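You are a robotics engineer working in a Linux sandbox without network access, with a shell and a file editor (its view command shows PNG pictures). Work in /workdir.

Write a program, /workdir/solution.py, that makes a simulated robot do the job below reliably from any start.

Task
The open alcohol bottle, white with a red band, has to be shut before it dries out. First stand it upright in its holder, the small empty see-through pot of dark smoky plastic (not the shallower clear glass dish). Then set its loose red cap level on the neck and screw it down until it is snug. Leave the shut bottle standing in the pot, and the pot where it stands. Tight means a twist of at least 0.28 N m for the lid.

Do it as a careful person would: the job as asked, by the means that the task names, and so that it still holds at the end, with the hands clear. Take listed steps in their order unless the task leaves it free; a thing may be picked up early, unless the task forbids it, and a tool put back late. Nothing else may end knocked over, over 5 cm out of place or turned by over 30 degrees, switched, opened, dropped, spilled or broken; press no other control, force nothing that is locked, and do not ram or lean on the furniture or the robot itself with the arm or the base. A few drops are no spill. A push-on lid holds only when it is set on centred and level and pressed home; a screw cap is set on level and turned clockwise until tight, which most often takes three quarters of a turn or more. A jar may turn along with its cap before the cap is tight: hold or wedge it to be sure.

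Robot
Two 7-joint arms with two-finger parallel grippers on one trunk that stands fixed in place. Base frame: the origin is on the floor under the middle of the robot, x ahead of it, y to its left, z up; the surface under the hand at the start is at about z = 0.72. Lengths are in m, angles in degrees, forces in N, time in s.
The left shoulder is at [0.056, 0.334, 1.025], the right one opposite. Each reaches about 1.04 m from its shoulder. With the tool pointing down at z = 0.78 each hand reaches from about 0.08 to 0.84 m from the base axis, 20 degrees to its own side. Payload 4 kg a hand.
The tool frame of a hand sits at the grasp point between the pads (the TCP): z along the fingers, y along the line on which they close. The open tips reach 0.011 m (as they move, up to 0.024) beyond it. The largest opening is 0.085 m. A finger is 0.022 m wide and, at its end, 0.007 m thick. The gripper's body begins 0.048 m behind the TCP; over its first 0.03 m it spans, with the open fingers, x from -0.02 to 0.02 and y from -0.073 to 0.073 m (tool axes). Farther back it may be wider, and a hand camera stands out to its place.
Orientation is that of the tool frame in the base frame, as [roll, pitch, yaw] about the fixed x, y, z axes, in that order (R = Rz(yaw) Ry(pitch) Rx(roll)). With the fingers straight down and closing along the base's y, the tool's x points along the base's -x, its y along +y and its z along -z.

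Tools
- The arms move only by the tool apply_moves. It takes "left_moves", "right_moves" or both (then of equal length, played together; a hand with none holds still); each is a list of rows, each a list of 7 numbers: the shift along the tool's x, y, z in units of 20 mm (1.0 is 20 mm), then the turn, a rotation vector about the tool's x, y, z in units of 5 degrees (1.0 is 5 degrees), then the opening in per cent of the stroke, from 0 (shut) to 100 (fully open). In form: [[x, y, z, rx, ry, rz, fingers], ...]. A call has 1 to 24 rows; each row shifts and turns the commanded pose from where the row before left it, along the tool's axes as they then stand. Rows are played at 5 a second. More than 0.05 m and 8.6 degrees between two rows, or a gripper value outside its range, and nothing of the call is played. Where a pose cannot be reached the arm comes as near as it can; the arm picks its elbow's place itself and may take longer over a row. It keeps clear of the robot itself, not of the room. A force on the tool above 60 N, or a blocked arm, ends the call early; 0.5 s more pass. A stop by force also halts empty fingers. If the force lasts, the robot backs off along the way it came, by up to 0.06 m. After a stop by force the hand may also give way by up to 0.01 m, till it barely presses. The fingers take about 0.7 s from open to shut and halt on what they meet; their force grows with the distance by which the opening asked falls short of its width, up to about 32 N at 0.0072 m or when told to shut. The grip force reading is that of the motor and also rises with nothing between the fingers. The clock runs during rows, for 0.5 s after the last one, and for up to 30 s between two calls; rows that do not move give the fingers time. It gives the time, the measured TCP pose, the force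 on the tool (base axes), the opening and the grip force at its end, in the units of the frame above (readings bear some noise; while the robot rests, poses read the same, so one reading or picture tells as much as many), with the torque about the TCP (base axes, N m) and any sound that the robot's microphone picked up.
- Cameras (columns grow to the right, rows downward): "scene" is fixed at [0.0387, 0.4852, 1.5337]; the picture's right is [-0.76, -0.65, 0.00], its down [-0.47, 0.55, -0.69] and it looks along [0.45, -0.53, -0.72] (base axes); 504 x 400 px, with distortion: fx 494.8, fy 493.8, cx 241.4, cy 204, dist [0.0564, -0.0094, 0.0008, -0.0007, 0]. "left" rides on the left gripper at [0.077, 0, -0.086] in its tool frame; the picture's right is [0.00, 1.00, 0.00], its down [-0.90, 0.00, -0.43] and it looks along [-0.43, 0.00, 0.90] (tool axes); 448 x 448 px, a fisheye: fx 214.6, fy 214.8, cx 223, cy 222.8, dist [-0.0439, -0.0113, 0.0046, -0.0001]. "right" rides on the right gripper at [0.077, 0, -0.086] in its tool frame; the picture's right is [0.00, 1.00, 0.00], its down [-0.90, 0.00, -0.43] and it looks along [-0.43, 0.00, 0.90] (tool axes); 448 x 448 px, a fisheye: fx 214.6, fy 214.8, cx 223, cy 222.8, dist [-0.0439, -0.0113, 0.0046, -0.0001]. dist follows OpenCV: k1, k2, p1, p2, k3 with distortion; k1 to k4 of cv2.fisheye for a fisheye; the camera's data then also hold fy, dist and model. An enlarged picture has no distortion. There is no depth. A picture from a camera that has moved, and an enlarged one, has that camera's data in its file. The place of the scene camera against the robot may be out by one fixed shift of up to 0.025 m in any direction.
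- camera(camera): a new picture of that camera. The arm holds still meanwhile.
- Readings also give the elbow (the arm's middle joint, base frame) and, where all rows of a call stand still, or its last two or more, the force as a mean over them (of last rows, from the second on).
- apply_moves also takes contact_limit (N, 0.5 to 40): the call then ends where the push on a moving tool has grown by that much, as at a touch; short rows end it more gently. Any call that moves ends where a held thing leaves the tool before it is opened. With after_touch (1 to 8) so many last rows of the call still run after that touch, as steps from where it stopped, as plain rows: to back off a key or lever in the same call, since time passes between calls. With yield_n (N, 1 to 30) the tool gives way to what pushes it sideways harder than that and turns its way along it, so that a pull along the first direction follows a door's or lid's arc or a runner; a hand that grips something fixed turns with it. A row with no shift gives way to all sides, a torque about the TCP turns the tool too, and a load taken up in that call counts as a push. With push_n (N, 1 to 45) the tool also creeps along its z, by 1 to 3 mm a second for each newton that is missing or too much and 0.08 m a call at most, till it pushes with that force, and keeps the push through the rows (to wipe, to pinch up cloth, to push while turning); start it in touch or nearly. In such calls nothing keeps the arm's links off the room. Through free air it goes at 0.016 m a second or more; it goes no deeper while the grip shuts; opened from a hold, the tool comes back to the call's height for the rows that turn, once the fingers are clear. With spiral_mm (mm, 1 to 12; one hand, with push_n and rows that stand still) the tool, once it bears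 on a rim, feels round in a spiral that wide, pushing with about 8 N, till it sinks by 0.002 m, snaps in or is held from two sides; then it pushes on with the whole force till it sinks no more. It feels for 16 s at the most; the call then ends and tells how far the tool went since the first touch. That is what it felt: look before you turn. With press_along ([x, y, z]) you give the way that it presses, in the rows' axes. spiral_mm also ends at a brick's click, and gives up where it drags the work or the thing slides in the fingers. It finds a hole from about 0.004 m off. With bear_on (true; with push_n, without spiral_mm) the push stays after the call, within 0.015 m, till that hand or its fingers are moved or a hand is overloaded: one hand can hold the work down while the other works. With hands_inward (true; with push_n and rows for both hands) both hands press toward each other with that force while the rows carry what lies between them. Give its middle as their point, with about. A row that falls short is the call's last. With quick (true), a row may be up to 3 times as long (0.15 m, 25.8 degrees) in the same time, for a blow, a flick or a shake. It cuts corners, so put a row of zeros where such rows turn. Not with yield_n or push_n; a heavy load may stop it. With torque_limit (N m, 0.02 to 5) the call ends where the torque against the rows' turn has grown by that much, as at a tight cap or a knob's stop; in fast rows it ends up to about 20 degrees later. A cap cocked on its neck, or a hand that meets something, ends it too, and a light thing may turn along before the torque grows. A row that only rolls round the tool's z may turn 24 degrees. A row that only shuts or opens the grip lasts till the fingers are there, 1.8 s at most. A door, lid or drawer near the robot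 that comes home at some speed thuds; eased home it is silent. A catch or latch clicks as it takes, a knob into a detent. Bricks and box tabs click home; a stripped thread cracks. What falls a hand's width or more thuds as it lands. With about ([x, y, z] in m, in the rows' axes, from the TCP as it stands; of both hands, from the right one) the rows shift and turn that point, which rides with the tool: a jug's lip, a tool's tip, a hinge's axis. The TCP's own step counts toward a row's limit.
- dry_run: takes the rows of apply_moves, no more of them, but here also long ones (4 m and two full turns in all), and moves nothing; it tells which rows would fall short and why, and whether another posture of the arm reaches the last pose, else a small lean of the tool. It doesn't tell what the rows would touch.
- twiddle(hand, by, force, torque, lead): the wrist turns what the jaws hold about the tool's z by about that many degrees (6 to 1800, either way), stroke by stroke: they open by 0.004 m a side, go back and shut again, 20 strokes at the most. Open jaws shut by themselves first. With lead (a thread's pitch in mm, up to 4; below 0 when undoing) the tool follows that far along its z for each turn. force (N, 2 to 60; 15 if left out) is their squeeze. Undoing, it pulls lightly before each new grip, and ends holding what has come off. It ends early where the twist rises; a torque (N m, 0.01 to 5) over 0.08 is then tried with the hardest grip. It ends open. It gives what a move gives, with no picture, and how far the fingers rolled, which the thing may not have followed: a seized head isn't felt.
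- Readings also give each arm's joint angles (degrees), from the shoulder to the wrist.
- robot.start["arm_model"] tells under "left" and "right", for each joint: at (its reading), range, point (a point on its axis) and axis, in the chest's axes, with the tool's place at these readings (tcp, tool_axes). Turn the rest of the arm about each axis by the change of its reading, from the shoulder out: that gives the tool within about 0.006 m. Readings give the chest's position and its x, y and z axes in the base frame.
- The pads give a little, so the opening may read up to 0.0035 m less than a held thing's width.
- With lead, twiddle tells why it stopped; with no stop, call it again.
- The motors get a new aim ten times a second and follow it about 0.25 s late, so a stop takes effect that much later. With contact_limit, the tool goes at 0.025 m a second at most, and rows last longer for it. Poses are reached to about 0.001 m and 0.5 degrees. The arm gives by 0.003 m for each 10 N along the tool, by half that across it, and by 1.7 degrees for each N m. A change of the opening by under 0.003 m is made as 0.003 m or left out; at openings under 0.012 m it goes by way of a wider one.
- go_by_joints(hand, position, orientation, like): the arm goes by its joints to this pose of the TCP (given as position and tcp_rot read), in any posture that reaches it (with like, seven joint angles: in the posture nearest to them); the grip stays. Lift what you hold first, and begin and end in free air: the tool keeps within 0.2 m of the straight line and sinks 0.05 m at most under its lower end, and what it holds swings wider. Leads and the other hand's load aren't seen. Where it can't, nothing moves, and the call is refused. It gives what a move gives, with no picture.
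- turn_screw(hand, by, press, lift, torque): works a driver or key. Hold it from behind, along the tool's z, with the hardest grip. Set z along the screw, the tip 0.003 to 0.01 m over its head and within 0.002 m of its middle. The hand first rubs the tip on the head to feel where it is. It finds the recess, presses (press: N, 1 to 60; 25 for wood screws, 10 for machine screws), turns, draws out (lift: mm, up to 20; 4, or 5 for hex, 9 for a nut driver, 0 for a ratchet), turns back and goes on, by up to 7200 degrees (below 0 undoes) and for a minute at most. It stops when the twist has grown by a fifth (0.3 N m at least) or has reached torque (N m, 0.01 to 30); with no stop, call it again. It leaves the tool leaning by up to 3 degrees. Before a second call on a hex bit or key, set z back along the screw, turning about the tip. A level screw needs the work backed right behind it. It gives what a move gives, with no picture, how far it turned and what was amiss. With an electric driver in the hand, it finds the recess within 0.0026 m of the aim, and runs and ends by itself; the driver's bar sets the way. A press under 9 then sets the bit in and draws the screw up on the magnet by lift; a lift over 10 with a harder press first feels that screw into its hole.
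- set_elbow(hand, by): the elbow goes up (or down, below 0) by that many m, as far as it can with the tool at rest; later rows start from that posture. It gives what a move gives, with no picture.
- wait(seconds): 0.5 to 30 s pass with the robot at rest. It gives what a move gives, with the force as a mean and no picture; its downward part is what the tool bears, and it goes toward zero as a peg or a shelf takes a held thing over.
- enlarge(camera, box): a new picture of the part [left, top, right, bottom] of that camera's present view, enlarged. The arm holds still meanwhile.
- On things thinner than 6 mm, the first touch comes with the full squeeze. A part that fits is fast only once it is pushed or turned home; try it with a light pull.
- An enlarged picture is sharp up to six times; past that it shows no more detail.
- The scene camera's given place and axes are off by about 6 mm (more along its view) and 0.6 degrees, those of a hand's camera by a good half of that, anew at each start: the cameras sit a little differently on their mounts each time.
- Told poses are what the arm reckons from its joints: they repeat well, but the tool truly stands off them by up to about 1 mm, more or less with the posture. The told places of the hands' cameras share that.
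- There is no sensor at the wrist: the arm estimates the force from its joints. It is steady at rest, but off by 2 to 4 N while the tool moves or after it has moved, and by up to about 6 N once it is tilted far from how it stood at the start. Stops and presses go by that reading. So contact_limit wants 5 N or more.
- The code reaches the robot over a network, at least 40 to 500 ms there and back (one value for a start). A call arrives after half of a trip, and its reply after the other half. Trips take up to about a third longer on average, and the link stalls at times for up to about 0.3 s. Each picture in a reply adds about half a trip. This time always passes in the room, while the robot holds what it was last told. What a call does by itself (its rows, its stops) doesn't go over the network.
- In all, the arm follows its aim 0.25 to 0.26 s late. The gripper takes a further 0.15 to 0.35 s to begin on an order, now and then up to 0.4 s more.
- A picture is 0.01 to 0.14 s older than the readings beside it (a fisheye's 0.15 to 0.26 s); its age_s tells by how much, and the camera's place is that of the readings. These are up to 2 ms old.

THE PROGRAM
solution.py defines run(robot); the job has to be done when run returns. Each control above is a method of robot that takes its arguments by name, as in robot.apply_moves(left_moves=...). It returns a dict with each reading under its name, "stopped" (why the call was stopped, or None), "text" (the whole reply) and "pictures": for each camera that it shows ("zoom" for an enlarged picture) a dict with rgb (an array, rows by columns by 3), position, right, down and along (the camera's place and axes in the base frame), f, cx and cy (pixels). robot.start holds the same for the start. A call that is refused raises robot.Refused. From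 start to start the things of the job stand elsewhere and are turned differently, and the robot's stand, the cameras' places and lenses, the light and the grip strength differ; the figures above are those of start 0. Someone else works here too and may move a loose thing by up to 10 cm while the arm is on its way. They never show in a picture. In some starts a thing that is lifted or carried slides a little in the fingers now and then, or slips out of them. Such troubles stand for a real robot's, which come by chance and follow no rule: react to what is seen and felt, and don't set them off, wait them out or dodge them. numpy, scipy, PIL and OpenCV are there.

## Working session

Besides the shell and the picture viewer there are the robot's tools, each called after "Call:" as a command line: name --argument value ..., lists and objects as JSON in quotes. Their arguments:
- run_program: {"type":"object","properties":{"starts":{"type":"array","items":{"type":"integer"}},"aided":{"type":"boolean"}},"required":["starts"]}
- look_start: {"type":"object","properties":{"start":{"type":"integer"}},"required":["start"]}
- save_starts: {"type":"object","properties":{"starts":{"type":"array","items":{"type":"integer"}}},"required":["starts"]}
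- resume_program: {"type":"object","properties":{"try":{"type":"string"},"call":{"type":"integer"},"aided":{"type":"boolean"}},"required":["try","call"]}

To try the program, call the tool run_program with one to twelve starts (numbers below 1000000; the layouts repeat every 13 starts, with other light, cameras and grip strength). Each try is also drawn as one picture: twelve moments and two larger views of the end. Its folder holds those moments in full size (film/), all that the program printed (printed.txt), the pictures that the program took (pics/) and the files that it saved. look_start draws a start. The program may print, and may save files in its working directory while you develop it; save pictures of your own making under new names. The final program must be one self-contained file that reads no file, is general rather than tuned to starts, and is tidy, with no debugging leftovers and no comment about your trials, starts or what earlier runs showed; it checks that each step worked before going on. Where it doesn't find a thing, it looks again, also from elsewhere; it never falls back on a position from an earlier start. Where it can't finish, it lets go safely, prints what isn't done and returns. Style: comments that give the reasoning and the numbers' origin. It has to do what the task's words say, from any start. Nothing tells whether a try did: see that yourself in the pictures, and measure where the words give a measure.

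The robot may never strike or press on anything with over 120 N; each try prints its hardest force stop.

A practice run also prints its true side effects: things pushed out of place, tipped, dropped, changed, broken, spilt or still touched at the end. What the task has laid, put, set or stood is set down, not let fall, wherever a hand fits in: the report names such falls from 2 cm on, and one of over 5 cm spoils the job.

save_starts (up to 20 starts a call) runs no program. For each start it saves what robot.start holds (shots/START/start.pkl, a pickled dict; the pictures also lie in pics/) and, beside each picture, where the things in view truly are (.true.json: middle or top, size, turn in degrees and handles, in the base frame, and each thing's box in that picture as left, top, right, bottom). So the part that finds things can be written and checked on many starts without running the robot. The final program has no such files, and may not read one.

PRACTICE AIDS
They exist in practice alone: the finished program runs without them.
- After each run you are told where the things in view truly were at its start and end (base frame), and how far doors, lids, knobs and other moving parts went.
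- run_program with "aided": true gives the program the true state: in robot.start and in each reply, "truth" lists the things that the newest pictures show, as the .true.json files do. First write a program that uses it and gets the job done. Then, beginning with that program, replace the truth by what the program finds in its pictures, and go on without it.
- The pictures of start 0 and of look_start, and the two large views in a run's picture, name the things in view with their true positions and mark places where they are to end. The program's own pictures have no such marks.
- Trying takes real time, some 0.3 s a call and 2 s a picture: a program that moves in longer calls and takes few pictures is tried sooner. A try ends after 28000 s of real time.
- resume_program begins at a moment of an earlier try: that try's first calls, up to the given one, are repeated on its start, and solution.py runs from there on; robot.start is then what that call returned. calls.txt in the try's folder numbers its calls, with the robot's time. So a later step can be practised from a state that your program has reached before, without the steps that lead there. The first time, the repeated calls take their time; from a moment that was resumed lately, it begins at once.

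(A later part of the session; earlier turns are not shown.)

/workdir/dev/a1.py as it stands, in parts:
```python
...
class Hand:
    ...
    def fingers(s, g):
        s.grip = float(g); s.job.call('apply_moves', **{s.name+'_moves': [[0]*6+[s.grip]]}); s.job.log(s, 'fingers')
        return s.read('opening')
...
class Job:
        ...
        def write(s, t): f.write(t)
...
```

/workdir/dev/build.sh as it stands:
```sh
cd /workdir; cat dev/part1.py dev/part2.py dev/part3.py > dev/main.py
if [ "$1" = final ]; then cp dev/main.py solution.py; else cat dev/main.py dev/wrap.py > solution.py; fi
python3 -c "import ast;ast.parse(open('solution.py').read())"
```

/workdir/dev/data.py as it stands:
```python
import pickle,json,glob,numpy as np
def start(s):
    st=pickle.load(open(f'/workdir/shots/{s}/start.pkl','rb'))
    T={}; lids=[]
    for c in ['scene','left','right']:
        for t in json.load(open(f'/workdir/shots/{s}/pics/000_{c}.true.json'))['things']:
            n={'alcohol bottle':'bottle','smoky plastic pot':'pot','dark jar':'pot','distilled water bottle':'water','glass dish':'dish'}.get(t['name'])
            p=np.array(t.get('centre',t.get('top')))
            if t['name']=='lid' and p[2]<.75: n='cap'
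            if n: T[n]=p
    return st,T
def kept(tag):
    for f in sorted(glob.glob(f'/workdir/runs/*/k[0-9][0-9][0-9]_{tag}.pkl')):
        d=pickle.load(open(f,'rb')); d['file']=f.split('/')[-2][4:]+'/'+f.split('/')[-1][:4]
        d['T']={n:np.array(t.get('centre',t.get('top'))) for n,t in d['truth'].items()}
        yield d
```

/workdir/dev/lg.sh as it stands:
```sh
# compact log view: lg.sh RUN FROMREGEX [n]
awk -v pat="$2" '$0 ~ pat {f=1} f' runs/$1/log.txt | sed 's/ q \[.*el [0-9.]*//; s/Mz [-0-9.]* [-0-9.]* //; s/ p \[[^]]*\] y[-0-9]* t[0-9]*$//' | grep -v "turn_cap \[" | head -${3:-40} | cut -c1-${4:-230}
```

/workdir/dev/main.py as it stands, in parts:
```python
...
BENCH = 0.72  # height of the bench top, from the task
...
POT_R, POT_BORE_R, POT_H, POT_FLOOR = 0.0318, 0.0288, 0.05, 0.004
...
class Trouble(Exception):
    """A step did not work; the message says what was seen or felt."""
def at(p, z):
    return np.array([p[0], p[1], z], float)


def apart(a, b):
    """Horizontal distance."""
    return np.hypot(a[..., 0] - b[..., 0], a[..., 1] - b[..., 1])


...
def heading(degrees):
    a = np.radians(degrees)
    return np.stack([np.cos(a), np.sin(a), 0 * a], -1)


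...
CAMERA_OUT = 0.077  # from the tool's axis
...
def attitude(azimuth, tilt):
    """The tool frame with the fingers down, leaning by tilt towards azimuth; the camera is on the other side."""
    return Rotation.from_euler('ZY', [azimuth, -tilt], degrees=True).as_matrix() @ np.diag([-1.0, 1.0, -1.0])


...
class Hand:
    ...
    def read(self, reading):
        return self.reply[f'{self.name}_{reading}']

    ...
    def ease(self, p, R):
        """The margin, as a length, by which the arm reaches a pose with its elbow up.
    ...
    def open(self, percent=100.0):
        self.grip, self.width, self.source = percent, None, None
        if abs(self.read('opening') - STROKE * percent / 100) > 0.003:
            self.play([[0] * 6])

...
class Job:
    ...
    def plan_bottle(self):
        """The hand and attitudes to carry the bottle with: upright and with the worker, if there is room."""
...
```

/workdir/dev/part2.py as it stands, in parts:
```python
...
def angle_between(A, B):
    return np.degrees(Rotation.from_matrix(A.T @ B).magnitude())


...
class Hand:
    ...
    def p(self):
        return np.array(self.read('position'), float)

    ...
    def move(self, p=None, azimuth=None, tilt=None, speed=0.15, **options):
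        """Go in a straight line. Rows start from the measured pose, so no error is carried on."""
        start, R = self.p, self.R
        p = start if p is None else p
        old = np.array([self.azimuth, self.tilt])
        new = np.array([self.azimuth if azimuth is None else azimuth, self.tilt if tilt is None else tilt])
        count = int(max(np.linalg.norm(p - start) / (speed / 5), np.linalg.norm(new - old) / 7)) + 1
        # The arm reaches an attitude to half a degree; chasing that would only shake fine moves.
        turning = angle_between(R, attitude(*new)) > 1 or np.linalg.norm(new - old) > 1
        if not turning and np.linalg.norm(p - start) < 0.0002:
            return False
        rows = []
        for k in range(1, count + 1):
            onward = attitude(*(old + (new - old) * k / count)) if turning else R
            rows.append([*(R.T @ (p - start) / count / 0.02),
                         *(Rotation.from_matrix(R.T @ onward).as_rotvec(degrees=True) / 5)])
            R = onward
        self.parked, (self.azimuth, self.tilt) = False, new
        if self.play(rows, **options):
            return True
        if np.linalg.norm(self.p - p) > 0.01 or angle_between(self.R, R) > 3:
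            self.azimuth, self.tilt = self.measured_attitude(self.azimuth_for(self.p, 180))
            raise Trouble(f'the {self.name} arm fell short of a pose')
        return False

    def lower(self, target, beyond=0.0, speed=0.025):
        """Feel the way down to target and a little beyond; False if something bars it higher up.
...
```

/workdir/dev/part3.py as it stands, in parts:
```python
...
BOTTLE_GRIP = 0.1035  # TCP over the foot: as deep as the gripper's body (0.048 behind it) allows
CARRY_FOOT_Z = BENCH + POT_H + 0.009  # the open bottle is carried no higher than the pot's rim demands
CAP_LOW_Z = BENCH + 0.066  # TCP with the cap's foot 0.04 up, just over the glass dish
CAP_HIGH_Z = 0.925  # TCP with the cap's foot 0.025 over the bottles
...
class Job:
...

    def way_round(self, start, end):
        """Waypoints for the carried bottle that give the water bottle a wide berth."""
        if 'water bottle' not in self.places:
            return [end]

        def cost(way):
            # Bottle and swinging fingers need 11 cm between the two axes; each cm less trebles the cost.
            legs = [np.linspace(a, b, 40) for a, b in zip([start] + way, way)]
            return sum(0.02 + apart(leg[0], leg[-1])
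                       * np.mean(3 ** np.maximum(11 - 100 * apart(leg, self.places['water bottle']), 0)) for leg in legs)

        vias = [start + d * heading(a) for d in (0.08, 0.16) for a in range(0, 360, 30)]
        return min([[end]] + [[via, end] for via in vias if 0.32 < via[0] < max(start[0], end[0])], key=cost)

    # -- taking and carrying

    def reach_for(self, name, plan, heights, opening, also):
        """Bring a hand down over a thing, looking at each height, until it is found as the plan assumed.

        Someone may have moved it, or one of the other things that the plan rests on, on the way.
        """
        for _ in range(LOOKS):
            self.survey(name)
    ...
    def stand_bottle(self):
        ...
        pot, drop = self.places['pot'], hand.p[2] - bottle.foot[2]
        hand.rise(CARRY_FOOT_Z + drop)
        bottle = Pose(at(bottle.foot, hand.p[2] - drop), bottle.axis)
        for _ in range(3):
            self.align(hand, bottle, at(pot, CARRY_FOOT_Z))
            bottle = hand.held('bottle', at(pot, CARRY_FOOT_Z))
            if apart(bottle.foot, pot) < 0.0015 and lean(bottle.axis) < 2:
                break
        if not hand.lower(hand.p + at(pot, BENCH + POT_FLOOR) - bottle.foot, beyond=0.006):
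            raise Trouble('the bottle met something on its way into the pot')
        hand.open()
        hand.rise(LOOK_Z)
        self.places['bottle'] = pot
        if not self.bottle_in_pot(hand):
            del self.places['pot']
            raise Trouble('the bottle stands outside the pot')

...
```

```bash
cd /workdir; sh dev/lg.sh 024_start40 "take>shut_on" 110 250 | grep -v "candidates\|calibrate>"
```

```text
  47.4 r stand_bottle>take>shut_on [0.5479, 0.0751, 0.823] yaw 175.3 F [1.2, 0.3, -0.4] op 0.0499 29.0   b [0.547, 0.075, 0.794] y-26 t0 c [0.47, -0.07, 0.728] y90 t0
  49.5 r stand_bottle>move [0.5482, 0.075, 0.8825] yaw 175.3 F [0.4, 0.0, -2.9] op 0.0499 28.8   b [0.547, 0.075, 0.854] y-26 t0 c [0.47, -0.07, 0.728] y90 t0
  49.5    # fit_edges bottle p016 [548.7, 74.8, 777.5] lean 0.4
  55.0 r stand_bottle>move [0.441, 0.1642, 0.8826] yaw 9.5 F [-0.3, 1.0, -3.7] op 0.0499 28.9   b [0.442, 0.165, 0.854] y169 t0 c [0.47, -0.07, 0.728] y90 t0
  58.2 r stand_bottle>move [0.3839, 0.2116, 0.8837] yaw -80.6 F [0.9, -0.9, -2.1] op 0.0499 28.8   b [0.384, 0.211, 0.855] y78 t0 c [0.47, -0.07, 0.728] y90 t0
  58.2    # fit_edges bottle p018 [382.8, 213.7, 778.6] lean 0.6
  58.2    # fit_pot  p020 [396.0, 135.9, 718.2] lean 0.0
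  61.5 r stand_bottle>align>move [0.3969, 0.1344, 0.8833] yaw -80.5 F [-0.6, 0.1, -1.0] op 0.0493 27.5   b [0.397, 0.134, 0.854] y82 t0 c [0.47, -0.07, 0.728] y90 t0
  61.5    # fit_edges bottle p022 [396.2, 136.4, 778.3] lean 0.8
  64.9 r stand_bottle>lower>move [0.3965, 0.135, 0.8338] yaw -80.4 F [0.8, 0.4, -1.3] op 0.0486 27.0 STOP stopped in row 13 (right hand): the force on the tool changed by as much as  b [0.396, 0.134, 0.799] y85 t0 c [0.47, -0.07, 0.728] y90 t0
  66.0 r stand_bottle>lower>move [0.3967, 0.135, 0.8331] yaw -80.4 F [0.8, 0.4, -0.1] op 0.0486 26.5 STOP stopped in row 3 (right hand): the force on the tool changed by as much as   b [0.397, 0.133, 0.798] y85 t0 c [0.47, -0.07, 0.728] y90 t0
  66.0    !!! TROUBLE ('the bottle met something on its way into the pot',)
  67.2 r clear_hands>put_down>rise>move [0.3966, 0.1347, 0.8932] yaw -80.4 F [-0.1, 0.6, -1.6] op 0.0486 26.8   b [0.397, 0.133, 0.858] y85 t0 c [0.47, -0.07, 0.728] y90 t0
  72.5 r clear_hands>put_down>move [0.4951, 0.0967, 0.8932] yaw 85.2 F [-0.2, -0.2, -3.3] op 0.0486 26.8   b [0.495, 0.099, 0.851] y-110 t3 c [0.47, -0.07, 0.728] y90 t0
  75.7 r clear_hands>put_down>move [0.5474, 0.075, 0.8931] yaw 174.9 F [-0.1, 0.3, -1.1] op 0.0486 26.8   b [0.543, 0.076, 0.849] y-20 t6 c [0.47, -0.07, 0.728] y90 t0
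  79.0 r clear_hands>put_down>lower>move [0.5481, 0.0747, 0.8388] yaw 174.8 F [0.1, 0.3, -1.0] op 0.0486 26.8 STOP stopped in row 14 (right hand): the force on the tool changed by as much as  b [0.543, 0.075, 0.795] y-20 t5 c [0.47, -0.07, 0.728] y90
  80.2 r clear_hands>put_down>lower>move [0.5483, 0.0744, 0.8385] yaw 174.8 F [-0.3, 0.6, -2.0] op 0.0486 28.0 STOP stopped in row 3 (right hand): the force on the tool changed by as much as   b [0.543, 0.075, 0.795] y-20 t4 c [0.47, -0.07, 0.728] y9
  81.5 r clear_hands>put_down>open [0.5479, 0.0754, 0.8389] yaw 174.8 F [0.1, 0.2, -0.7] op 0.0851 0.0   b [0.547, 0.075, 0.794] y-20 t0 c [0.47, -0.07, 0.728] y90 t0
  83.8 r clear_hands>put_down>rise>move [0.5477, 0.0749, 0.9901] yaw 174.8 F [0.5, -1.2, -0.6] op 0.0851 0.0   b [0.547, 0.075, 0.794] y-20 t0 c [0.47, -0.07, 0.728] y90 t0
  83.8    # fit_edges bottle p025 [548.3, 75.3, 717.6] lean 0.0
  89.1 r stand_bottle>bottle_in_pot>park>travel [0.3599, -0.5797, 1.05] yaw 50.9 F [0.6, 0.6, 0.1] op 0.0851 0.0   b [0.547, 0.075, 0.794] y-20 t0 c [0.47, -0.07, 0.728] y90 t0
  94.4 l stand_bottle>bottle_in_pot>travel [0.5477, 0.0752, 0.9896] yaw -18.1 F [-0.2, 0.4, 2.5] op 0.0851 0.0   b [0.547, 0.075, 0.794] y-20 t0 c [0.47, -0.07, 0.728] y90 t0
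  95.5 l stand_bottle>bottle_in_pot>move [0.6093, 0.0562, 0.9304] yaw -18.0 F [0.5, 0.8, 2.4] op 0.0851 0.0   b [0.547, 0.075, 0.794] y-20 t0 c [0.47, -0.07, 0.728] y90 t0
  95.5    # fit_edges bottle p027 [544.4, 73.7, 721.2] lean 0.0
  95.5    # behind_smoke  p027 False
  95.5    # plan_bottle  p027 (0.0376, right, 15, -34.8474, -260.5040, None, None)
  97.0 l stand_bottle>reach_for>park>travel>rise>move [0.6088, 0.0563, 0.9904] yaw -18.0 F [-1.2, -0.5, 0.9] op 0.0851 0.0   b [0.547, 0.075, 0.794] y-20 t0 c [0.47, -0.07, 0.728] y90 t0
 102.2 l stand_bottle>reach_for>park>travel [0.3594, 0.5801, 1.0501] yaw -50.6 F [2.0, 0.8, 0.3] op 0.0851 0.1   b [0.547, 0.075, 0.794] y-20 t0 c [0.47, -0.07, 0.728] y90 t0
 102.2    # calibrate [-1.0, -0.8, -1.8] p027 None
 102.2    # plan_bottle  p027 (0.0376, right, 15, -34.8474, -260.5040, None, None)
 107.5 r stand_bottle>reach_for>travel [0.5439, 0.074, 0.9896] yaw 145.3 F [1.2, 0.8, -0.7] op 0.0851 0.0   b [0.547, 0.075, 0.794] y-20 t0 c [0.47, -0.07, 0.728] y90 t0
 108.9 r stand_bottle>reach_for>travel>move [0.5448, 0.0735, 0.9193] yaw 145.2 F [0.6, 0.0, -1.4] op 0.0851 0.0   b [0.547, 0.075, 0.794] y-20 t0 c [0.47, -0.07, 0.728] y90 t0
 109.7 r stand_bottle>reach_for>move [0.5447, 0.0734, 0.9208] yaw 145.2 F [0.7, -0.1, -1.7] op 0.0851 0.0   b [0.547, 0.075, 0.794] y-20 t0 c [0.47, -0.07, 0.728] y90 t0
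 109.7    # fit_edges bottle p029 [547.8, 74.8, 717.9] lean 0.1
 109.7    # fit_edges water bottle p030 None
 109.7    # fit_edges water bottle p031 None
 109.7    # fit_edges water bottle p032 None
 109.7    # fit_pot  p033 [395.0, 134.0, 711.0] lean 0.0
 115.1 r stand_bottle>take>lower>move [0.5484, 0.0758, 0.8238] yaw 145.2 F [0.8, 0.3, -0.8] op 0.0851 0.0   b [0.547, 0.075, 0.794] y-20 t0 c [0.47, -0.07, 0.728] y90 t0
 117.2 r stand_bottle>take>shut_on [0.5483, 0.0759, 0.8243] yaw 145.2 F [0.6, 0.2, -0.7] op 0.0486 29.1   b [0.548, 0.076, 0.794] y-20 t0 c [0.47, -0.07, 0.728] y90 t0
 118.7 r stand_bottle>move [0.5486, 0.0769, 0.8625] yaw 145.2 F [0.3, 1.1, -0.2] op 0.0304 19.1 STOP stopped in row 6 (right hand): the held thing left the tool; the commanded   b [0.546, 0.08, 0.795] y-21 t2 c [0.47, -0.07, 0.728] y90 t0
 118.7    !!! TROUBLE ('what the right hand held has slipped out of its grip',)
 119.5 r clear_hands>put_down>lower>move [0.55, 0.079, 0.8656] yaw 145.1 F [0.2, 1.5, 6.7] op 0.0272 29.7   b [0.547, 0.082, 0.794] y-21 t0 c [0.47, -0.07, 0.728] y90 t0
 121.8 r clear_hands>put_down>open [0.5506, 0.0797, 0.8685] yaw 145.1 F [0.4, -0.1, -2.3] op 0.0848 0.1   b [0.548, 0.083, 0.794] y-21 t0 c [0.47, -0.07, 0.728] y90 t0
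 123.8 r clear_hands>put_down>rise>move [0.549, 0.0771, 0.9795] yaw 145.3 F [0.9, 0.9, -0.7] op 0.0848 0.0   b [0.548, 0.083, 0.794] y-21 t0 c [0.47, -0.07, 0.728] y90 t0
 123.8    !!! TROUBLE ('the right arm fell short of a pose',)
 124.5 r clear_hands>put_down>rise>move [0.5493, 0.0773, 0.99] yaw 145.3 F [0.8, 0.9, -1.8] op 0.0848 0.1   b [0.548, 0.083, 0.794] y-21 t0 c [0.47, -0.07, 0.728] y90 t0
 129.7 r stand_bottle>bottle_in_pot>park>travel [0.3597, -0.5803, 1.0505] yaw 50.6 F [1.1, 0.3, -1.4] op 0.0848 0.1   b [0.548, 0.083, 0.794] y-21 t0 c [0.47, -0.07, 0.728] y90 t0
 133.9 l stand_bottle>bottle_in_pot>travel [0.5474, 0.0742, 0.9897] yaw -87.9 F [0.2, 1.5, 0.3] op 0.0851 0.0   b [0.548, 0.083, 0.794] y-21 t0 c [0.47, -0.07, 0.728] y90 t0
 135.1 l stand_bottle>bottle_in_pot>move [0.55, 0.0119, 0.9301] yaw -87.9 F [0.6, 0.1, 1.9] op 0.0851 0.0   b [0.548, 0.083, 0.794] y-21 t0 c [0.47, -0.07, 0.728] y90 t0
 135.1    # fit_edges bottle p035 [544.2, 83.4, 722.1] lean 0.0
 135.1    # behind_smoke  p035 False
 135.1    # plan_bottle  p035 (0.0377, right, 15, -34.1698, -260.5343, None, None)
 136.6 l stand_bottle>reach_for>park>travel>rise>move [0.55, 0.0125, 0.9909] yaw -87.9 F [1.2, 0.3, 0.7] op 0.0851 0.1   b [0.548, 0.083, 0.794] y-21 t0 c [0.47, -0.07, 0.728] y90 t0
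 141.1 l stand_bottle>reach_for>park>travel [0.3603, 0.5798, 1.0505] yaw -50.8 F [0.6, -0.3, 2.3] op 0.0851 0.0   b [0.548, 0.083, 0.794] y-21 t0 c [0.47, -0.07, 0.728] y90 t0
 141.1    # calibrate [-1.0, -0.8, -1.8] p035 None
 141.1    # plan_bottle  p035 (0.0377, right, 15, -34.1698, -260.5343, None, None)
 146.3 r stand_bottle>reach_for>travel [0.5443, 0.0834, 0.9895] yaw 145.7 F [0.3, -1.2, -1.5] op 0.0848 0.1   b [0.548, 0.083, 0.794] y-21 t0 c [0.47, -0.07, 0.728] y90 t0
 147.7 r stand_bottle>reach_for>travel>move [0.5441, 0.0831, 0.9204] yaw 145.7 F [-0.4, 0.7, 0.3] op 0.0848 0.0   b [0.548, 0.083, 0.794] y-21 t0 c [0.47, -0.07, 0.728] y90 t0
 148.4 r stand_bottle>reach_for>move [0.544, 0.0831, 0.9204] yaw 145.7 F [-0.3, 0.7, 0.3] op 0.0848 0.1   b [0.548, 0.083, 0.794] y-21 t0 c [0.47, -0.07, 0.728] y90 t0
 148.4    # fit_edges bottle p037 [548.5, 82.0, 718.0] lean 0.1
 148.4    # fit_edges water bottle p038 None
 148.4    # fit_edges water bottle p039 None
 148.4    # fit_edges water bottle p040 None
 148.4    # fit_pot  p041 [397.8, 134.0, 716.7] lean 0.0
 154.0 r stand_bottle>take>lower>move [0.5472, 0.0835, 0.823] yaw 145.7 F [-0.3, 0.6, 0.0] op 0.0848 0.1   b [0.548, 0.083, 0.794] y-21 t0 c [0.47, -0.07, 0.728] y90 t0
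 155.9 r stand_bottle>take>shut_on [0.5472, 0.0835, 0.8235] yaw 145.7 F [-0.5, 0.5, 0.0] op 0.0493 28.8   b [0.548, 0.083, 0.794] y-21 t0 c [0.47, -0.07, 0.728] y90 t0
 158.0 r stand_bottle>move [0.5471, 0.0832, 0.8829] yaw 145.7 F [1.5, 0.3, -3.1] op 0.0493 29.0   b [0.548, 0.083, 0.853] y-21 t0 c [0.47, -0.07, 0.728] y90 t0
 158.0    # fit_edges bottle p043 [549.3, 81.5, 776.7] lean 0.3
 163.5 r stand_bottle>move [0.4299, 0.1754, 0.8824] yaw -18.7 F [0.5, -0.2, -2.5] op 0.0486 28.5   b [0.429, 0.176, 0.843] y176 t1 c [0.47, -0.07, 0.728] y90 t0
 165.9 r stand_bottle>move [0.3859, 0.2105, 0.8825] yaw -80.5 F [0.0, 0.2, -1.1] op 0.0486 27.8   b [0.385, 0.211, 0.843] y115 t1 c [0.47, -0.07, 0.728] y90 t0
 165.9    # fit_edges bottle p045 [384.2, 213.5, 766.4] lean 1.1
 165.9    # fit_pot  p047 [395.2, 136.0, 718.2] lean 0.0
 167.2 r stand_bottle>rise>move [0.3854, 0.21, 0.8952] yaw -80.6 F [-0.5, -0.3, -1.0] op 0.0486 28.7   b [0.385, 0.211, 0.856] y115 t1 c [0.47, -0.07, 0.728] y90 t0
 169.8 r stand_bottle>align>move [0.3963, 0.1321, 0.8952] yaw -80.6 F [0.4, 0.3, -0.2] op 0.0486 28.2   b [0.396, 0.133, 0.856] y115 t1 c [0.47, -0.07, 0.728] y90 t0
 169.8    # fit_edges bottle p049 [394.5, 135.7, 779.9] lean 1.2
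 173.5 r stand_bottle>lower>move [0.3973, 0.1329, 0.8377] yaw -80.6 F [0.3, 0.2, -0.4] op 0.0486 28.6 STOP stopped in row 13 (right hand): the force on the tool changed by as much as  b [0.397, 0.134, 0.798] y115 t1 c [0.47, -0.07, 0.728] y90 t0
 175.0 r stand_bottle>open [0.3973, 0.133, 0.8377] yaw -80.6 F [0.5, 0.3, -0.4] op 0.0851 0.0   b [0.396, 0.134, 0.798] y115 t0 c [0.47, -0.07, 0.728] y90 t0
 176.6 r stand_bottle>rise>move [0.3963, 0.1323, 0.92] yaw -80.6 F [-0.5, -0.4, -1.1] op 0.0851 0.0   b [0.396, 0.134, 0.798] y115 t0 c [0.47, -0.07, 0.728] y90 t0
 177.7 r stand_bottle>bottle_in_pot>move [0.4063, 0.074, 0.9302] yaw -80.6 F [-0.1, -0.1, -0.6] op 0.0851 0.1   b [0.396, 0.134, 0.798] y115 t0 c [0.47, -0.07, 0.728] y90 t0
 177.7    # fit_edges bottle p051 [395.6, 135.0, 723.1] lean 0.0
 177.7    # behind_smoke  p051 True
 177.7    # fit_loose_cap  p053 None
 177.7    # fit_loose_cap  p054 None
 177.7    # fit_loose_cap  p055 None
 177.7    # fit_loose_cap  p057 None
 177.7    # fit_loose_cap  p058 None
 177.7    # fit_loose_cap  p059 None
 180.2 r cap>reach_for>survey>views>park>travel>rise>move [0.4059, 0.0738, 0.9899] yaw -80.6 F [0.1, 1.8, -0.5] op 0.0851 0.1   b [0.396, 0.134, 0.798] y115 t0 c [0.47, -0.07, 0.728] y90 t0
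 190.3 r cap>fetch_cap>reach_for>survey>views>park>travel [0.3598, -0.5805, 1.0506] yaw 50.6 F [-0.6, -0.4, -1.9] op 0.0851 0.1   b [0.396, 0.134, 0.798] y115 t0 c [0.47, -0.07, 0.728] y90 t0
 193.4 l set_cap>fetch_cap>reach_for>survey>views>travel [0.4002, 0.2504, 1.0403] yaw -114.1 F [1.5, 1.3, 1.5] op 0.0851 0.0   b [0.396, 0.134, 0.798] y115 t0 c [0.47, -0.07, 0.728] y90 t0
 193.4    # fit_loose_cap  p061 None
 193.4    # fit_loose_cap  p062 None
 193.4    # fit_loose_cap  p063 None
```

```bash
cd /workdir; cat > dev/moved.py <<'E'
# jumps of things that no hand held
import re,sys,numpy as np
for run in sys.argv[1:]:
    try: L=open(run+'/log.txt').read().splitlines()
    except OSError: continue
    last={}; held=False
    for l in L:
        if ' op ' not in l or '#' in l[:12]: continue
        g=float(re.search(r' op \S+ (\S+)',l)[1]); 
        for k in 'bcp':
            m=re.search(r' %s (\[[^]]*\]) y'%k,l)
            if m:
                v=np.array(eval(m[1]))
                if k in last and np.linalg.norm(v-last[k])>0.008 and g<5 and not held: print(run[5:],k,last[k],v,l[:80])
                last[k]=v
        held=g>5
E
python3 dev/moved.py runs/0[12]*; grep -n "" runs/024_start40/calls.txt | sed -n 55,75p
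```

```text
015_start5 c [0.528 0.287 0.735] [0.583 0.336 0.735]  152.1 l set_cap>reach_for>survey>views>travel [0.4002, 0.2502, 1.0399] yaw -24.
020_start0 c [ 0.42  -0.17   0.728] [ 0.485 -0.164  0.864]   75.4 r set_cap>fetch_cap>take>lower>move [0.4215, -0.1698, 0.7884] yaw 159.6 F
020_start0 c [ 0.484 -0.165  0.864] [ 0.42  -0.17   0.728]   79.3 r clear_hands>put_down>rise>move [0.4231, -0.1692, 0.9901] yaw 159.9 F [-
020_start0 c [ 0.42  -0.17   0.728] [ 0.485 -0.164  0.864]   87.5 r set_cap>fetch_cap>take>lower>move [0.4213, -0.1696, 0.7881] yaw 159.9 F
020_start0 c [ 0.484 -0.165  0.864] [ 0.42  -0.17   0.728]   91.3 r clear_hands>put_down>rise>move [0.4215, -0.1697, 0.9896] yaw 159.8 F [-
020_start0 c [ 0.42  -0.17   0.728] [ 0.485 -0.164  0.864]   99.6 r set_cap>fetch_cap>take>lower>move [0.4218, -0.1691, 0.7881] yaw 159.8 F
020_start0 c [ 0.484 -0.165  0.864] [ 0.42  -0.17   0.728]  103.5 r clear_hands>put_down>rise>move [0.4235, -0.1692, 0.9906] yaw 159.7 F [-
55:55 95.7 s enlarge
56:56 97.0 s apply_moves
57:57 102.2 s go_by_joints
58:58 107.5 s go_by_joints
59:59 108.9 s apply_moves
60:60 109.7 s apply_moves
61:61 109.7 s camera
62:62 109.8 s enlarge
63:63 110.0 s enlarge
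64:64 110.1 s enlarge
65:65 110.2 s enlarge
66:66 110.4 s enlarge
67:67 115.1 s apply_moves
68:68 117.2 s apply_moves
69:69 118.7 s apply_moves
70:70 119.5 s apply_moves
71:71 121.8 s apply_moves
72:72 123.8 s apply_moves
73:73 124.5 s apply_moves
74:74 129.7 s go_by_joints
75:75 133.9 s go_by_joints
```

```bash
cd /workdir; for r in runs/02[0-4]*; do s=${r##*start}; echo "$((s%13)) $(grep -m1 ' b \[' $r/log.txt | sed 's/.* b \[/b [/; s/ y[-0-9]* t[0-9]*//g')"; done | sort -n | uniq -c
cat > solution.py <<'E'
def run(robot):
    def go(rows, **k):
        r = robot.apply_moves(right_moves=rows, **k); print(r['text'][:900].replace('\n', ' | ')); print(); return r
    print(robot.start['text'][:1200])
    go([[0,0,0.225,0,0,0,0]], contact_limit=6)
    go([[0,0,0,0,0,0,100]])
    go([[0,0,0,0,0,0,100]]*3)
    go([[0,0,-1,0,0,0,100]]*3)
    go([[0,0,0,0,0,0,100]]*3)
E
```

```text
      4 0 b [0.335, 0.121, 0.794] c [0.42, -0.17, 0.728] p [0.463, 0.009, 0.745]
      2 1 b [0.547, 0.075, 0.794] c [0.47, -0.07, 0.728] p [0.397, 0.134, 0.745]
      2 2 b [0.475, -0.216, 0.794] c [0.47, -0.07, 0.728] p [0.452, 0.279, 0.745]
      1 3 b [0.398, -0.043, 0.794] c [0.42, -0.12, 0.728] p [0.439, 0.247, 0.745]
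      2 4 b [0.31, 0.02, 0.794] c [0.42, -0.17, 0.728] p [0.433, 0.148, 0.745]
      2 5 b [0.383, -0.092, 0.794] c [0.47, -0.12, 0.728] p [0.476, 0.381, 0.745]
      1 5 b [0.477, 0.38, 0.798] c [0.583, 0.336, 0.735] p [0.476, 0.381, 0.745]
      2 6 b [0.326, 0.116, 0.794] c [0.42, -0.12, 0.728] p [0.458, 0.198, 0.745]
      2 7 b [0.527, 0.043, 0.794] c [0.47, -0.07, 0.728] p [0.532, 0.334, 0.745]
      2 8 b [0.425, 0.073, 0.794] c [0.37, -0.07, 0.728]
      2 9 b [0.495, -0.045, 0.794] c [0.42, -0.12, 0.728] p [0.426, 0.246, 0.745]
      3 10 b [0.441, 0.131, 0.794] c [0.47, -0.07, 0.728] p [0.412, 0.433, 0.745]
      3 11 b [0.587, 0.005, 0.794] c [0.47, -0.07, 0.728] p [0.408, 0.079, 0.745]
      2 12 b [0.51, 0.044, 0.794] c [0.47, -0.17, 0.728] p [0.45, 0.277, 0.745]
```

Call:
resume_program --try "024_start40" --call 69

```text
start 40: the program ran to its end; ended at 125 s after 5 calls; force stops 0; side effects: none; picture: runs/025_start40/film.png
truly, at the start (base frame, m): alcohol bottle middle [0.547, 0.075, 0.794], turned -26.0 degrees; dark jar top [0.397, 0.134, 0.724], turned -156.0 degrees; lid middle [0.568, -0.065, 0.863], turned -90.0 degrees; distilled water bottle middle [0.568, -0.065, 0.794], turned -90.0 degrees; red parts tray middle [0.583, -0.195, 0.729], turned 90.0 degrees; lid middle [0.47, -0.07, 0.728], turned 90.0 degrees; disc thermostat middle [0.558, -0.305, 0.729], turned 90.0 degrees; blue spare relay middle [0.611, -0.305, 0.732], turned 90.0 degrees; grey AA cell middle [0.55, -0.368, 0.731], turned 90.0 degrees; smoky plastic pot middle [0.397, 0.134, 0.745], turned -156.0 degrees; blue AA cell middle [0.578, -0.368, 0.731], turned 90.0 degrees; board scrubbing brush middle [0.602, 0.255, 0.728], turned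 90.0 degrees; grey parts tray middle [0.583, -0.37, 0.729], turned 90.0 degrees; nine volt battery middle [0.615, -0.368, 0.733], turned 90.0 degrees; scorched short fuse middle [0.658, 0.258, 0.728], turned 97.0 degrees; yellow power board middle [0.686, 0.322, 0.753], turned 97.0 degrees
truly, at the end (base frame, m): alcohol bottle middle [0.548, 0.083, 0.794], turned -21.0 degrees; dark jar top [0.397, 0.134, 0.724], turned -156.0 degrees; lid middle [0.568, -0.065, 0.863], turned -90.0 degrees; distilled water bottle middle [0.568, -0.065, 0.794], turned -90.0 degrees; glass dish middle [0.632, 0.085, 0.737], turned 90.0 degrees; smoky plastic pot middle [0.397, 0.134, 0.745], turned -156.0 degrees; lid middle [0.47, -0.07, 0.728], turned 90.0 degrees; board scrubbing brush middle [0.602, 0.255, 0.728], turned 90.0 degrees; scorched short fuse middle [0.658, 0.258, 0.728], turned 97.0 degrees; wire clip jaw middle [0.772, 0.135, 0.726], turned to -0.0 degrees (shut 0.0, open 26.0); yellow power board middle [0.686, 0.322, 0.753], turned 97.0 degrees; red parts tray middle [0.583, -0.195, 0.729], turned 90.0 degrees; transistor packet middle [0.822, 0.004, 0.734], turned -90.0 degrees; transistor packet middle [0.841, 0.004, 0.752], turned 110.0 degrees; flux paste box middle [0.794, 0.251, 0.735], turned 138.0 degrees; white parts tub middle [0.837, 0.004, 0.75], turned 90.0 degrees
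truly, parts that move: wire clip jaw turns from 0 (shut) to 26 (open) degrees: -0 at the start, -0 to -0 on the way, -0 at the end
n: [0.3598, 0.58, 1.0499] | left_tcp_rot: [-180.0, -0.2, -50.7] | left_ft_force: [1.8, 0.5, 0.7] | left_mean force: [1.74, 0.62, 0.73] | left_moment: [-0.07, 0.29, 0.09] | left_opening: 0.0851 | left_grasp_force: 0.1 | left_joint angles: [-44.8, 12.0, -5.7, 92.3, 1.0, 75.8, 89.6] | left_elbow: [0.1179, 0.3951, 1.4372] | right_position: [0.5512, 0.0795, 0.8687] | right_tcp_rot: [179.5, 14.9, 145.1] | right_ft_force: [0.3, 0.0, -2.1] | right_mean force: [0.33, -0.07, -2.01] | right_moment: [-0.21, 0.05, -0.22] | right_opening: 0.0848 | right_grasp_force: 0.2 | right_joint angles: [54.7, 52.0, 18.0, 61.2, 0.5, 64.8, 101.2] | right_elbow: [0.2569, -0.062, 1.282] | right joints allow a turn about the tool's z of: [310.0, -90.0] | chest position: [-0.0, 0.0001, 1.0249] | chest axes: [[1.0, 0.0, 0.0], [0.0, 1.0, 0.0], [0.0, 0.0, 1.0]]

clock: 124.1 | left_position: [0.3599, 0.5799, 1.0498] | left_tcp_rot: [-180.0, -0.2, -50.7] | left_ft_force: [1.7, 0.5, 0.7] | left_moment: [-0.08, 0.27, 0.07] | left_opening: 0.0851 | left_grasp_force: 0.0 | left_joint angles: [-44.8, 12.0, -5.8, 92.3, 1.0, 75.8, 89.6] | left_elbow: [0.1179, 0.3951, 1.4372] | right_position: [0.5358, 0.085, 0.9161] | right_tcp_rot: [179.5, 14.9, 145.2] | right_ft_force: [0.6, 1.2, -1.4] | right_moment: [-0.2, 0.11, -0.12] | right_opening: 0.0848 | right_grasp_force: 0.0 | right_joint angles: [55.8, 48.5, 17.7, 59.1, 1.4, 70.5, 100.5] | right_elbow: [0.242, -0.0711, 1.3019] | right joints allow a turn about the tool's z of: [310.0, -90.0] | chest position: [-0.0, 0.0001, 1.0249] | chest axes: [[1.0, 0.0, 0.0], [0.0, 1.0, 0.0], [0.0, 0.0, 1.0]]

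clock: 125.3 | left_position: [0.3599, 0.5799, 1.0499] | left_tcp_rot: [-180.0, -0.2, -50.7] | left_ft_force: [1.6, 0.5, 0.7] | left_mean force: [1.75, 0.65, 0.74] | left_moment: [-0.09, 0.26, 0.09] | left_opening: 0.0851 | left_grasp_force: 0.0 | left_joint angles: [-44.8, 12.0, -5.8, 92.3, 1.0, 75.8, 89.6] | left_elbow: [0.1179, 0.3951, 1.4372] | right_position: [0.5363, 0.0848, 0.9159] | right_tcp_rot: [179.5, 14.9, 145.1] | right_ft_force: [0.6, 1.1, -1.1] | right_mean force: [0.61, 1.13, -1.11] | right_moment: [-0.2, 0.12, -0.14] | right_opening: 0.0848 | right_grasp_force: 0.0 | right_joint angles: [55.8, 48.5, 17.7, 59.0, 1.4, 70.5, 100.5] | right_elbow: [0.2429, -0.0711, 1.302] | right joints allow a turn about the tool's z of: [310.0, -90.0] | chest position: [-0.0, 0.0001, 1.0249] | chest axes: [[1.0, 0.0, 0.0], [0.0, 1.0, 0.0], [0.0, 0.0, 1.0]]
```

```bash
cd /workdir; sed 's/left_[a-z_ ]*: [^|]*| //g; s/chest.*//' runs/025_start40/printed.txt | cut -c1-700
```

```text
clock: 118.7
left_position: [0.3598, 0.58, 1.0499]
left_tcp_rot: [-180.0, -0.2, -50.7]
left_ft_force: [1.7, 0.9, 0.9]
left_moment: [-0.15, 0.27, 0.08]
left_opening: 0.0851
left_grasp_force: 0.1
left_joint angles: [-44.8, 12.0, -5.8, 92.3, 1.0, 75.8, 89.6]
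left_elbow: [0.1179, 0.3951, 1.4372]
right_position: [0.5485, 0.0767, 0.8626]
right_tcp_rot: [179.8, 14.9, 145.2]
right_ft_force: [0.3, 1.1, -0.2]
right_moment: [-0.08, 0.05, -0.17]
right_opening: 0.0304
right_grasp_force: 18.6
right_joint angles: [54.9, 52.1, 18.2, 62.2, 0.4, 63.9, 101.2]
right_elbow: [0.2561, -0.0609, 1.282]
right joints allow a turn about the tool's z of: [310.0, -90.0]


stopped in row 6 (right hand): the held thing left the tool; the commanded pose is now the measured one
clock: 119.5 | right_position: [0.5505, 0.0789, 0.8656] | right_tcp_rot: [179.5, 14.9, 145.1] | right_ft_force: [-0.5, 1.4, 6.0] | right_moment: [-0.21, 0.11, -0.17] | right_opening: 0.0272 | right_grasp_force: 29.5 | right_joint angles: [54.7, 52.1, 18.1, 61.6, 0.3, 64.3, 101.3] | right_elbow: [0.2571, -0.061, 1.2821] | right joints allow a turn about the tool's z of: [310.0, -90.0] | 

clock: 121.8 | right_position: [0.5511, 0.0795, 0.8686] | right_tcp_rot: [179.5, 14.9, 145.1] | right_ft_force: [0.4, -0.1, -2.0] | right_mean force: [0.32, -0.01, -1.92] | right_moment: [-0.18, 0.05, -0.21] | right_opening: 0.0848 | right_grasp_force: 0.0 | right_joint angles: [54.7, 52.0, 18.0, 61.2, 0.5, 64.8, 101.2] | right_elbow: [0.2569, -0.062, 1.282] | right joints allow a turn about the tool's z of: [310.0, -90.0] | 

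clock: 123.0 | right_position: [0.5512, 0.0795, 0.8687] | right_tcp_rot: [179.5, 14.9, 145.1] | right_ft_force: [0.3, 0.0, -2.1] | right_mean force: [0.33, -0.07, -2.01] | right_moment: [-0.21, 0.05, -0.22] | right_opening: 0.0848 | right_grasp_force: 0.2 | right_joint angles: [54.7, 52.0, 18.0, 61.2, 0.5, 64.8, 101.2] | right_elbow: [0.2569, -0.062, 1.282] | right joints allow a turn about the tool's z of: [310.0, -90.0] | 

clock: 124.1 | right_position: [0.5358, 0.085, 0.9161] | right_tcp_rot: [179.5, 14.9, 145.2] | right_ft_force: [0.6, 1.2, -1.4] | right_moment: [-0.2, 0.11, -0.12] | right_opening: 0.0848 | right_grasp_force: 0.0 | right_joint angles: [55.8, 48.5, 17.7, 59.1, 1.4, 70.5, 100.5] | right_elbow: [0.242, -0.0711, 1.3019] | right joints allow a turn about the tool's z of: [310.0, -90.0] | 

clock: 125.3 | right_position: [0.5363, 0.0848, 0.9159] | right_tcp_rot: [179.5, 14.9, 145.1] | right_ft_force: [0.6, 1.1, -1.1] | right_mean force: [0.61, 1.13, -1.11] | right_moment: [-0.2, 0.12, -0.14] | right_opening: 0.0848 | right_grasp_force: 0.0 | right_joint angles: [55.8, 48.5, 17.7, 59.0, 1.4, 70.5, 100.5] | right_elbow: [0.2429, -0.0711, 1.302] | right joints allow a turn about the tool's z of: [310.0, -90.0] | 
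```

```bash
cd /workdir; python3 - <<'E'
s=open('dev/part2.py').read()
old="""        if np.linalg.norm(self.p - p) > 0.01 or angle_between(self.R, R) > 3:
"""
new="""        # A hand that has given way to a push begins its next move up to 0.01 from where it stands.
        if np.linalg.norm(self.p - p) > 0.015 or angle_between(self.R, R) > 3:
"""
assert old in s; s=s.replace(old,new); open('dev/part2.py','w').write(s)

s=open('dev/part3.py').read()
old="""CARRY_FOOT_Z = BENCH + POT_H + 0.009  # the open bottle is carried no higher than the pot's rim demands
"""
new="""CARRY_FOOT_Z = BENCH + POT_H + 0.016  # low for an open bottle, yet over the pot's rim even after a slide
"""
assert old in s; s=s.replace(old,new)
old=s[s.index("    def way_round(self, start, end):"):s.index("    # -- taking and carrying")]
new='''    def way_round(self, start, end):
        """Waypoints for the carried bottle that pass neither close to the water bottle nor over the pot."""
        # The distances wanted between the axes; the taller thing also has to clear the swinging fingers.
        berths = [(self.places[name], berth) for name, berth in (('water bottle', 0.11), ('pot', 0.07))
                  if name in self.places]

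        def cost(way):
            """The length, which counts threefold for each cm that it cuts into a berth, and 2 cm a leg."""
            legs = [np.linspace(a, b, 40) for a, b in zip([start] + way, way)]
            cuts = [sum(np.maximum(berth - apart(leg, place), 0) for place, berth in berths) for leg in legs]
            return sum(0.02 + apart(leg[0], leg[-1]) * np.mean(3 ** (100 * cut)) for leg, cut in zip(legs, cuts))

        vias = [p + d * heading(a) for p in (start, end) for d in (0.08, 0.16) for a in range(0, 360, 30)]
        return min([[end]] + [[via, end] for via in vias if 0.32 < via[0] < max(start[0], end[0])], key=cost)

'''
s=s.replace(old,new)
old="""        if not hand.lower(hand.p + at(pot, BENCH + POT_FLOOR) - bottle.foot, beyond=0.006):
            raise Trouble('the bottle met something on its way into the pot')
"""
new="""        # The rim would stop the bottle high up; a stop just short of the floor means that it has slid.
        floor = hand.p + at(pot, BENCH + POT_FLOOR) - bottle.foot
        if not hand.lower(floor, beyond=0.006) and hand.p[2] > floor[2] + 0.018:
            raise Trouble('the bottle met something on its way into the pot')
"""
assert old in s; s=s.replace(old,new)
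open('dev/part3.py','w').write(s)
E
sh dev/build.sh; cat dev/p8.py
```

```text
import sys,time; sys.path.insert(0,'dev')
from data import start
exec(open('dev/main.py').read())
class Rb: pass
for s in range(13):
    st,T=start(s); r=Rb(); r.start=st; J=Job(r)
    J.places={'bottle':at(T['pot'],BENCH),'cap':at(T['cap'],BENCH),'water bottle':at(T['water'],BENCH)}
    J.vacated={'bottle':at(T['bottle'],BENCH)}
    t=time.time(); c=J.plan_cap(); t1=time.time()-t; h=c.hand
    h.reply=dict(h.reply); h.reply[h.name+'_position']=at(T['cap'],CAP_LOW_Z); h.azimuth,h.tilt=c.take,c.tilt
    h.reply[h.name+'_tcp_rot']=Rotation.from_matrix(attitude(c.take,c.tilt)).as_euler('xyz',degrees=True)
    t=time.time(); w=J.low_way(h,J.mouth,c.leave); t2=time.time()-t
    R=J.plan_roles(J.places['bottle'])
    print(s,'cap',T['cap'][:2],'water',T['water'][:2],'pot',T['pot'][:2],h.name,'m %.3f tilt %d take %d roll %d leave %d'%(c.margin,c.tilt,c.take,h.roll_at(T['cap'],c.take),c.leave),c.spot,np.round(w,3)[:,:2].tolist(),'left %.3f'%apart(w[-1],J.mouth),'| worker',R.worker.name,R.approach,'%.1f %.1f'%(t1,t2))
```

```bash
cd /workdir; cat > dev/p9.py <<'E'
import sys,time; sys.path.insert(0,'dev')
from data import start
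exec(open('dev/main.py').read())
class Rb: pass
img=np.full((4*260,4*400,3),255,np.uint8)
for s in range(13):
    st,T=start(s); r=Rb(); r.start=st; J=Job(r)
    J.places={'bottle':at(T['bottle'],BENCH),'pot':at(T['pot'],BENCH),'water bottle':at(T['water'],BENCH)}
    c=J.plan_bottle(); h=c.hand
    a=at(T['bottle'],.88); e=at(J.places['pot']+CAMERA_OUT*heading(c.leave),.88)
    w=J.way_round(a,e); P=np.vstack([np.linspace(u,v,50) for u,v in zip([a]+w,w)])
    print(s,h.name,c.tilt,'legs',len(w),'pot %.3f water %.3f'%(apart(P,J.places['pot']).min(),apart(P,J.places['water bottle']).min()),'len %.2f'%np.linalg.norm(np.diff(P,axis=0),axis=1).sum(),'ease %.3f'%min(h.ease(p,attitude(c.leave,c.tilt)) for p in P))
    f=lambda p:(int((s%4)*400+(0.55-p[1])*450),int((s//4)*260+(0.75-p[0])*450))
    for n,col,rad in (('bottle',(0,0,255),.026),('pot',(90,90,90),.032),('water',(255,0,0),.026),('cap',(0,0,150),.015)): cv2.circle(img,f(T[n]),int(rad*450),col,2)
    for p in P: cv2.circle(img,f(p),1,(0,150,0),-1)
    cv2.circle(img,f(e),int(.026*450),(0,150,0),1); cv2.putText(img,str(s),f([.68,.5]),0,.6,(0,0,0))
cv2.imwrite('/tmp/ways.png',img)
E
python3 dev/p9.py
```

```text
0 right 0 legs 1 pot 0.067 water 0.128 len 0.19 ease 0.107
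1 right 15 legs 2 pot 0.076 water 0.142 len 0.24 ease 0.066
2 left 30 legs 1 pot 0.077 water 0.171 len 0.43 ease 0.071
3 left 0 legs 1 pot 0.077 water 0.145 len 0.22 ease 0.092
4 right 0 legs 1 pot 0.077 water 0.257 len 0.12 ease 0.101
5 left 0 legs 2 pot 0.076 water 0.216 len 0.53 ease 0.066
6 left 0 legs 1 pot 0.066 water 0.307 len 0.18 ease 0.080
7 left 0 legs 1 pot 0.075 water 0.126 len 0.30 ease 0.092
8 right 0 legs 1 pot 0.076 water 0.145 len 0.10 ease 0.111
9 left 0 legs 2 pot 0.066 water 0.092 len 0.41 ease 0.085
10 left 0 legs 2 pot 0.057 water 0.224 len 0.43 ease 0.060
11 right 15 legs 2 pot 0.077 water 0.110 len 0.26 ease 0.096
12 left 0 legs 1 pot 0.077 water 0.195 len 0.19 ease 0.088
```

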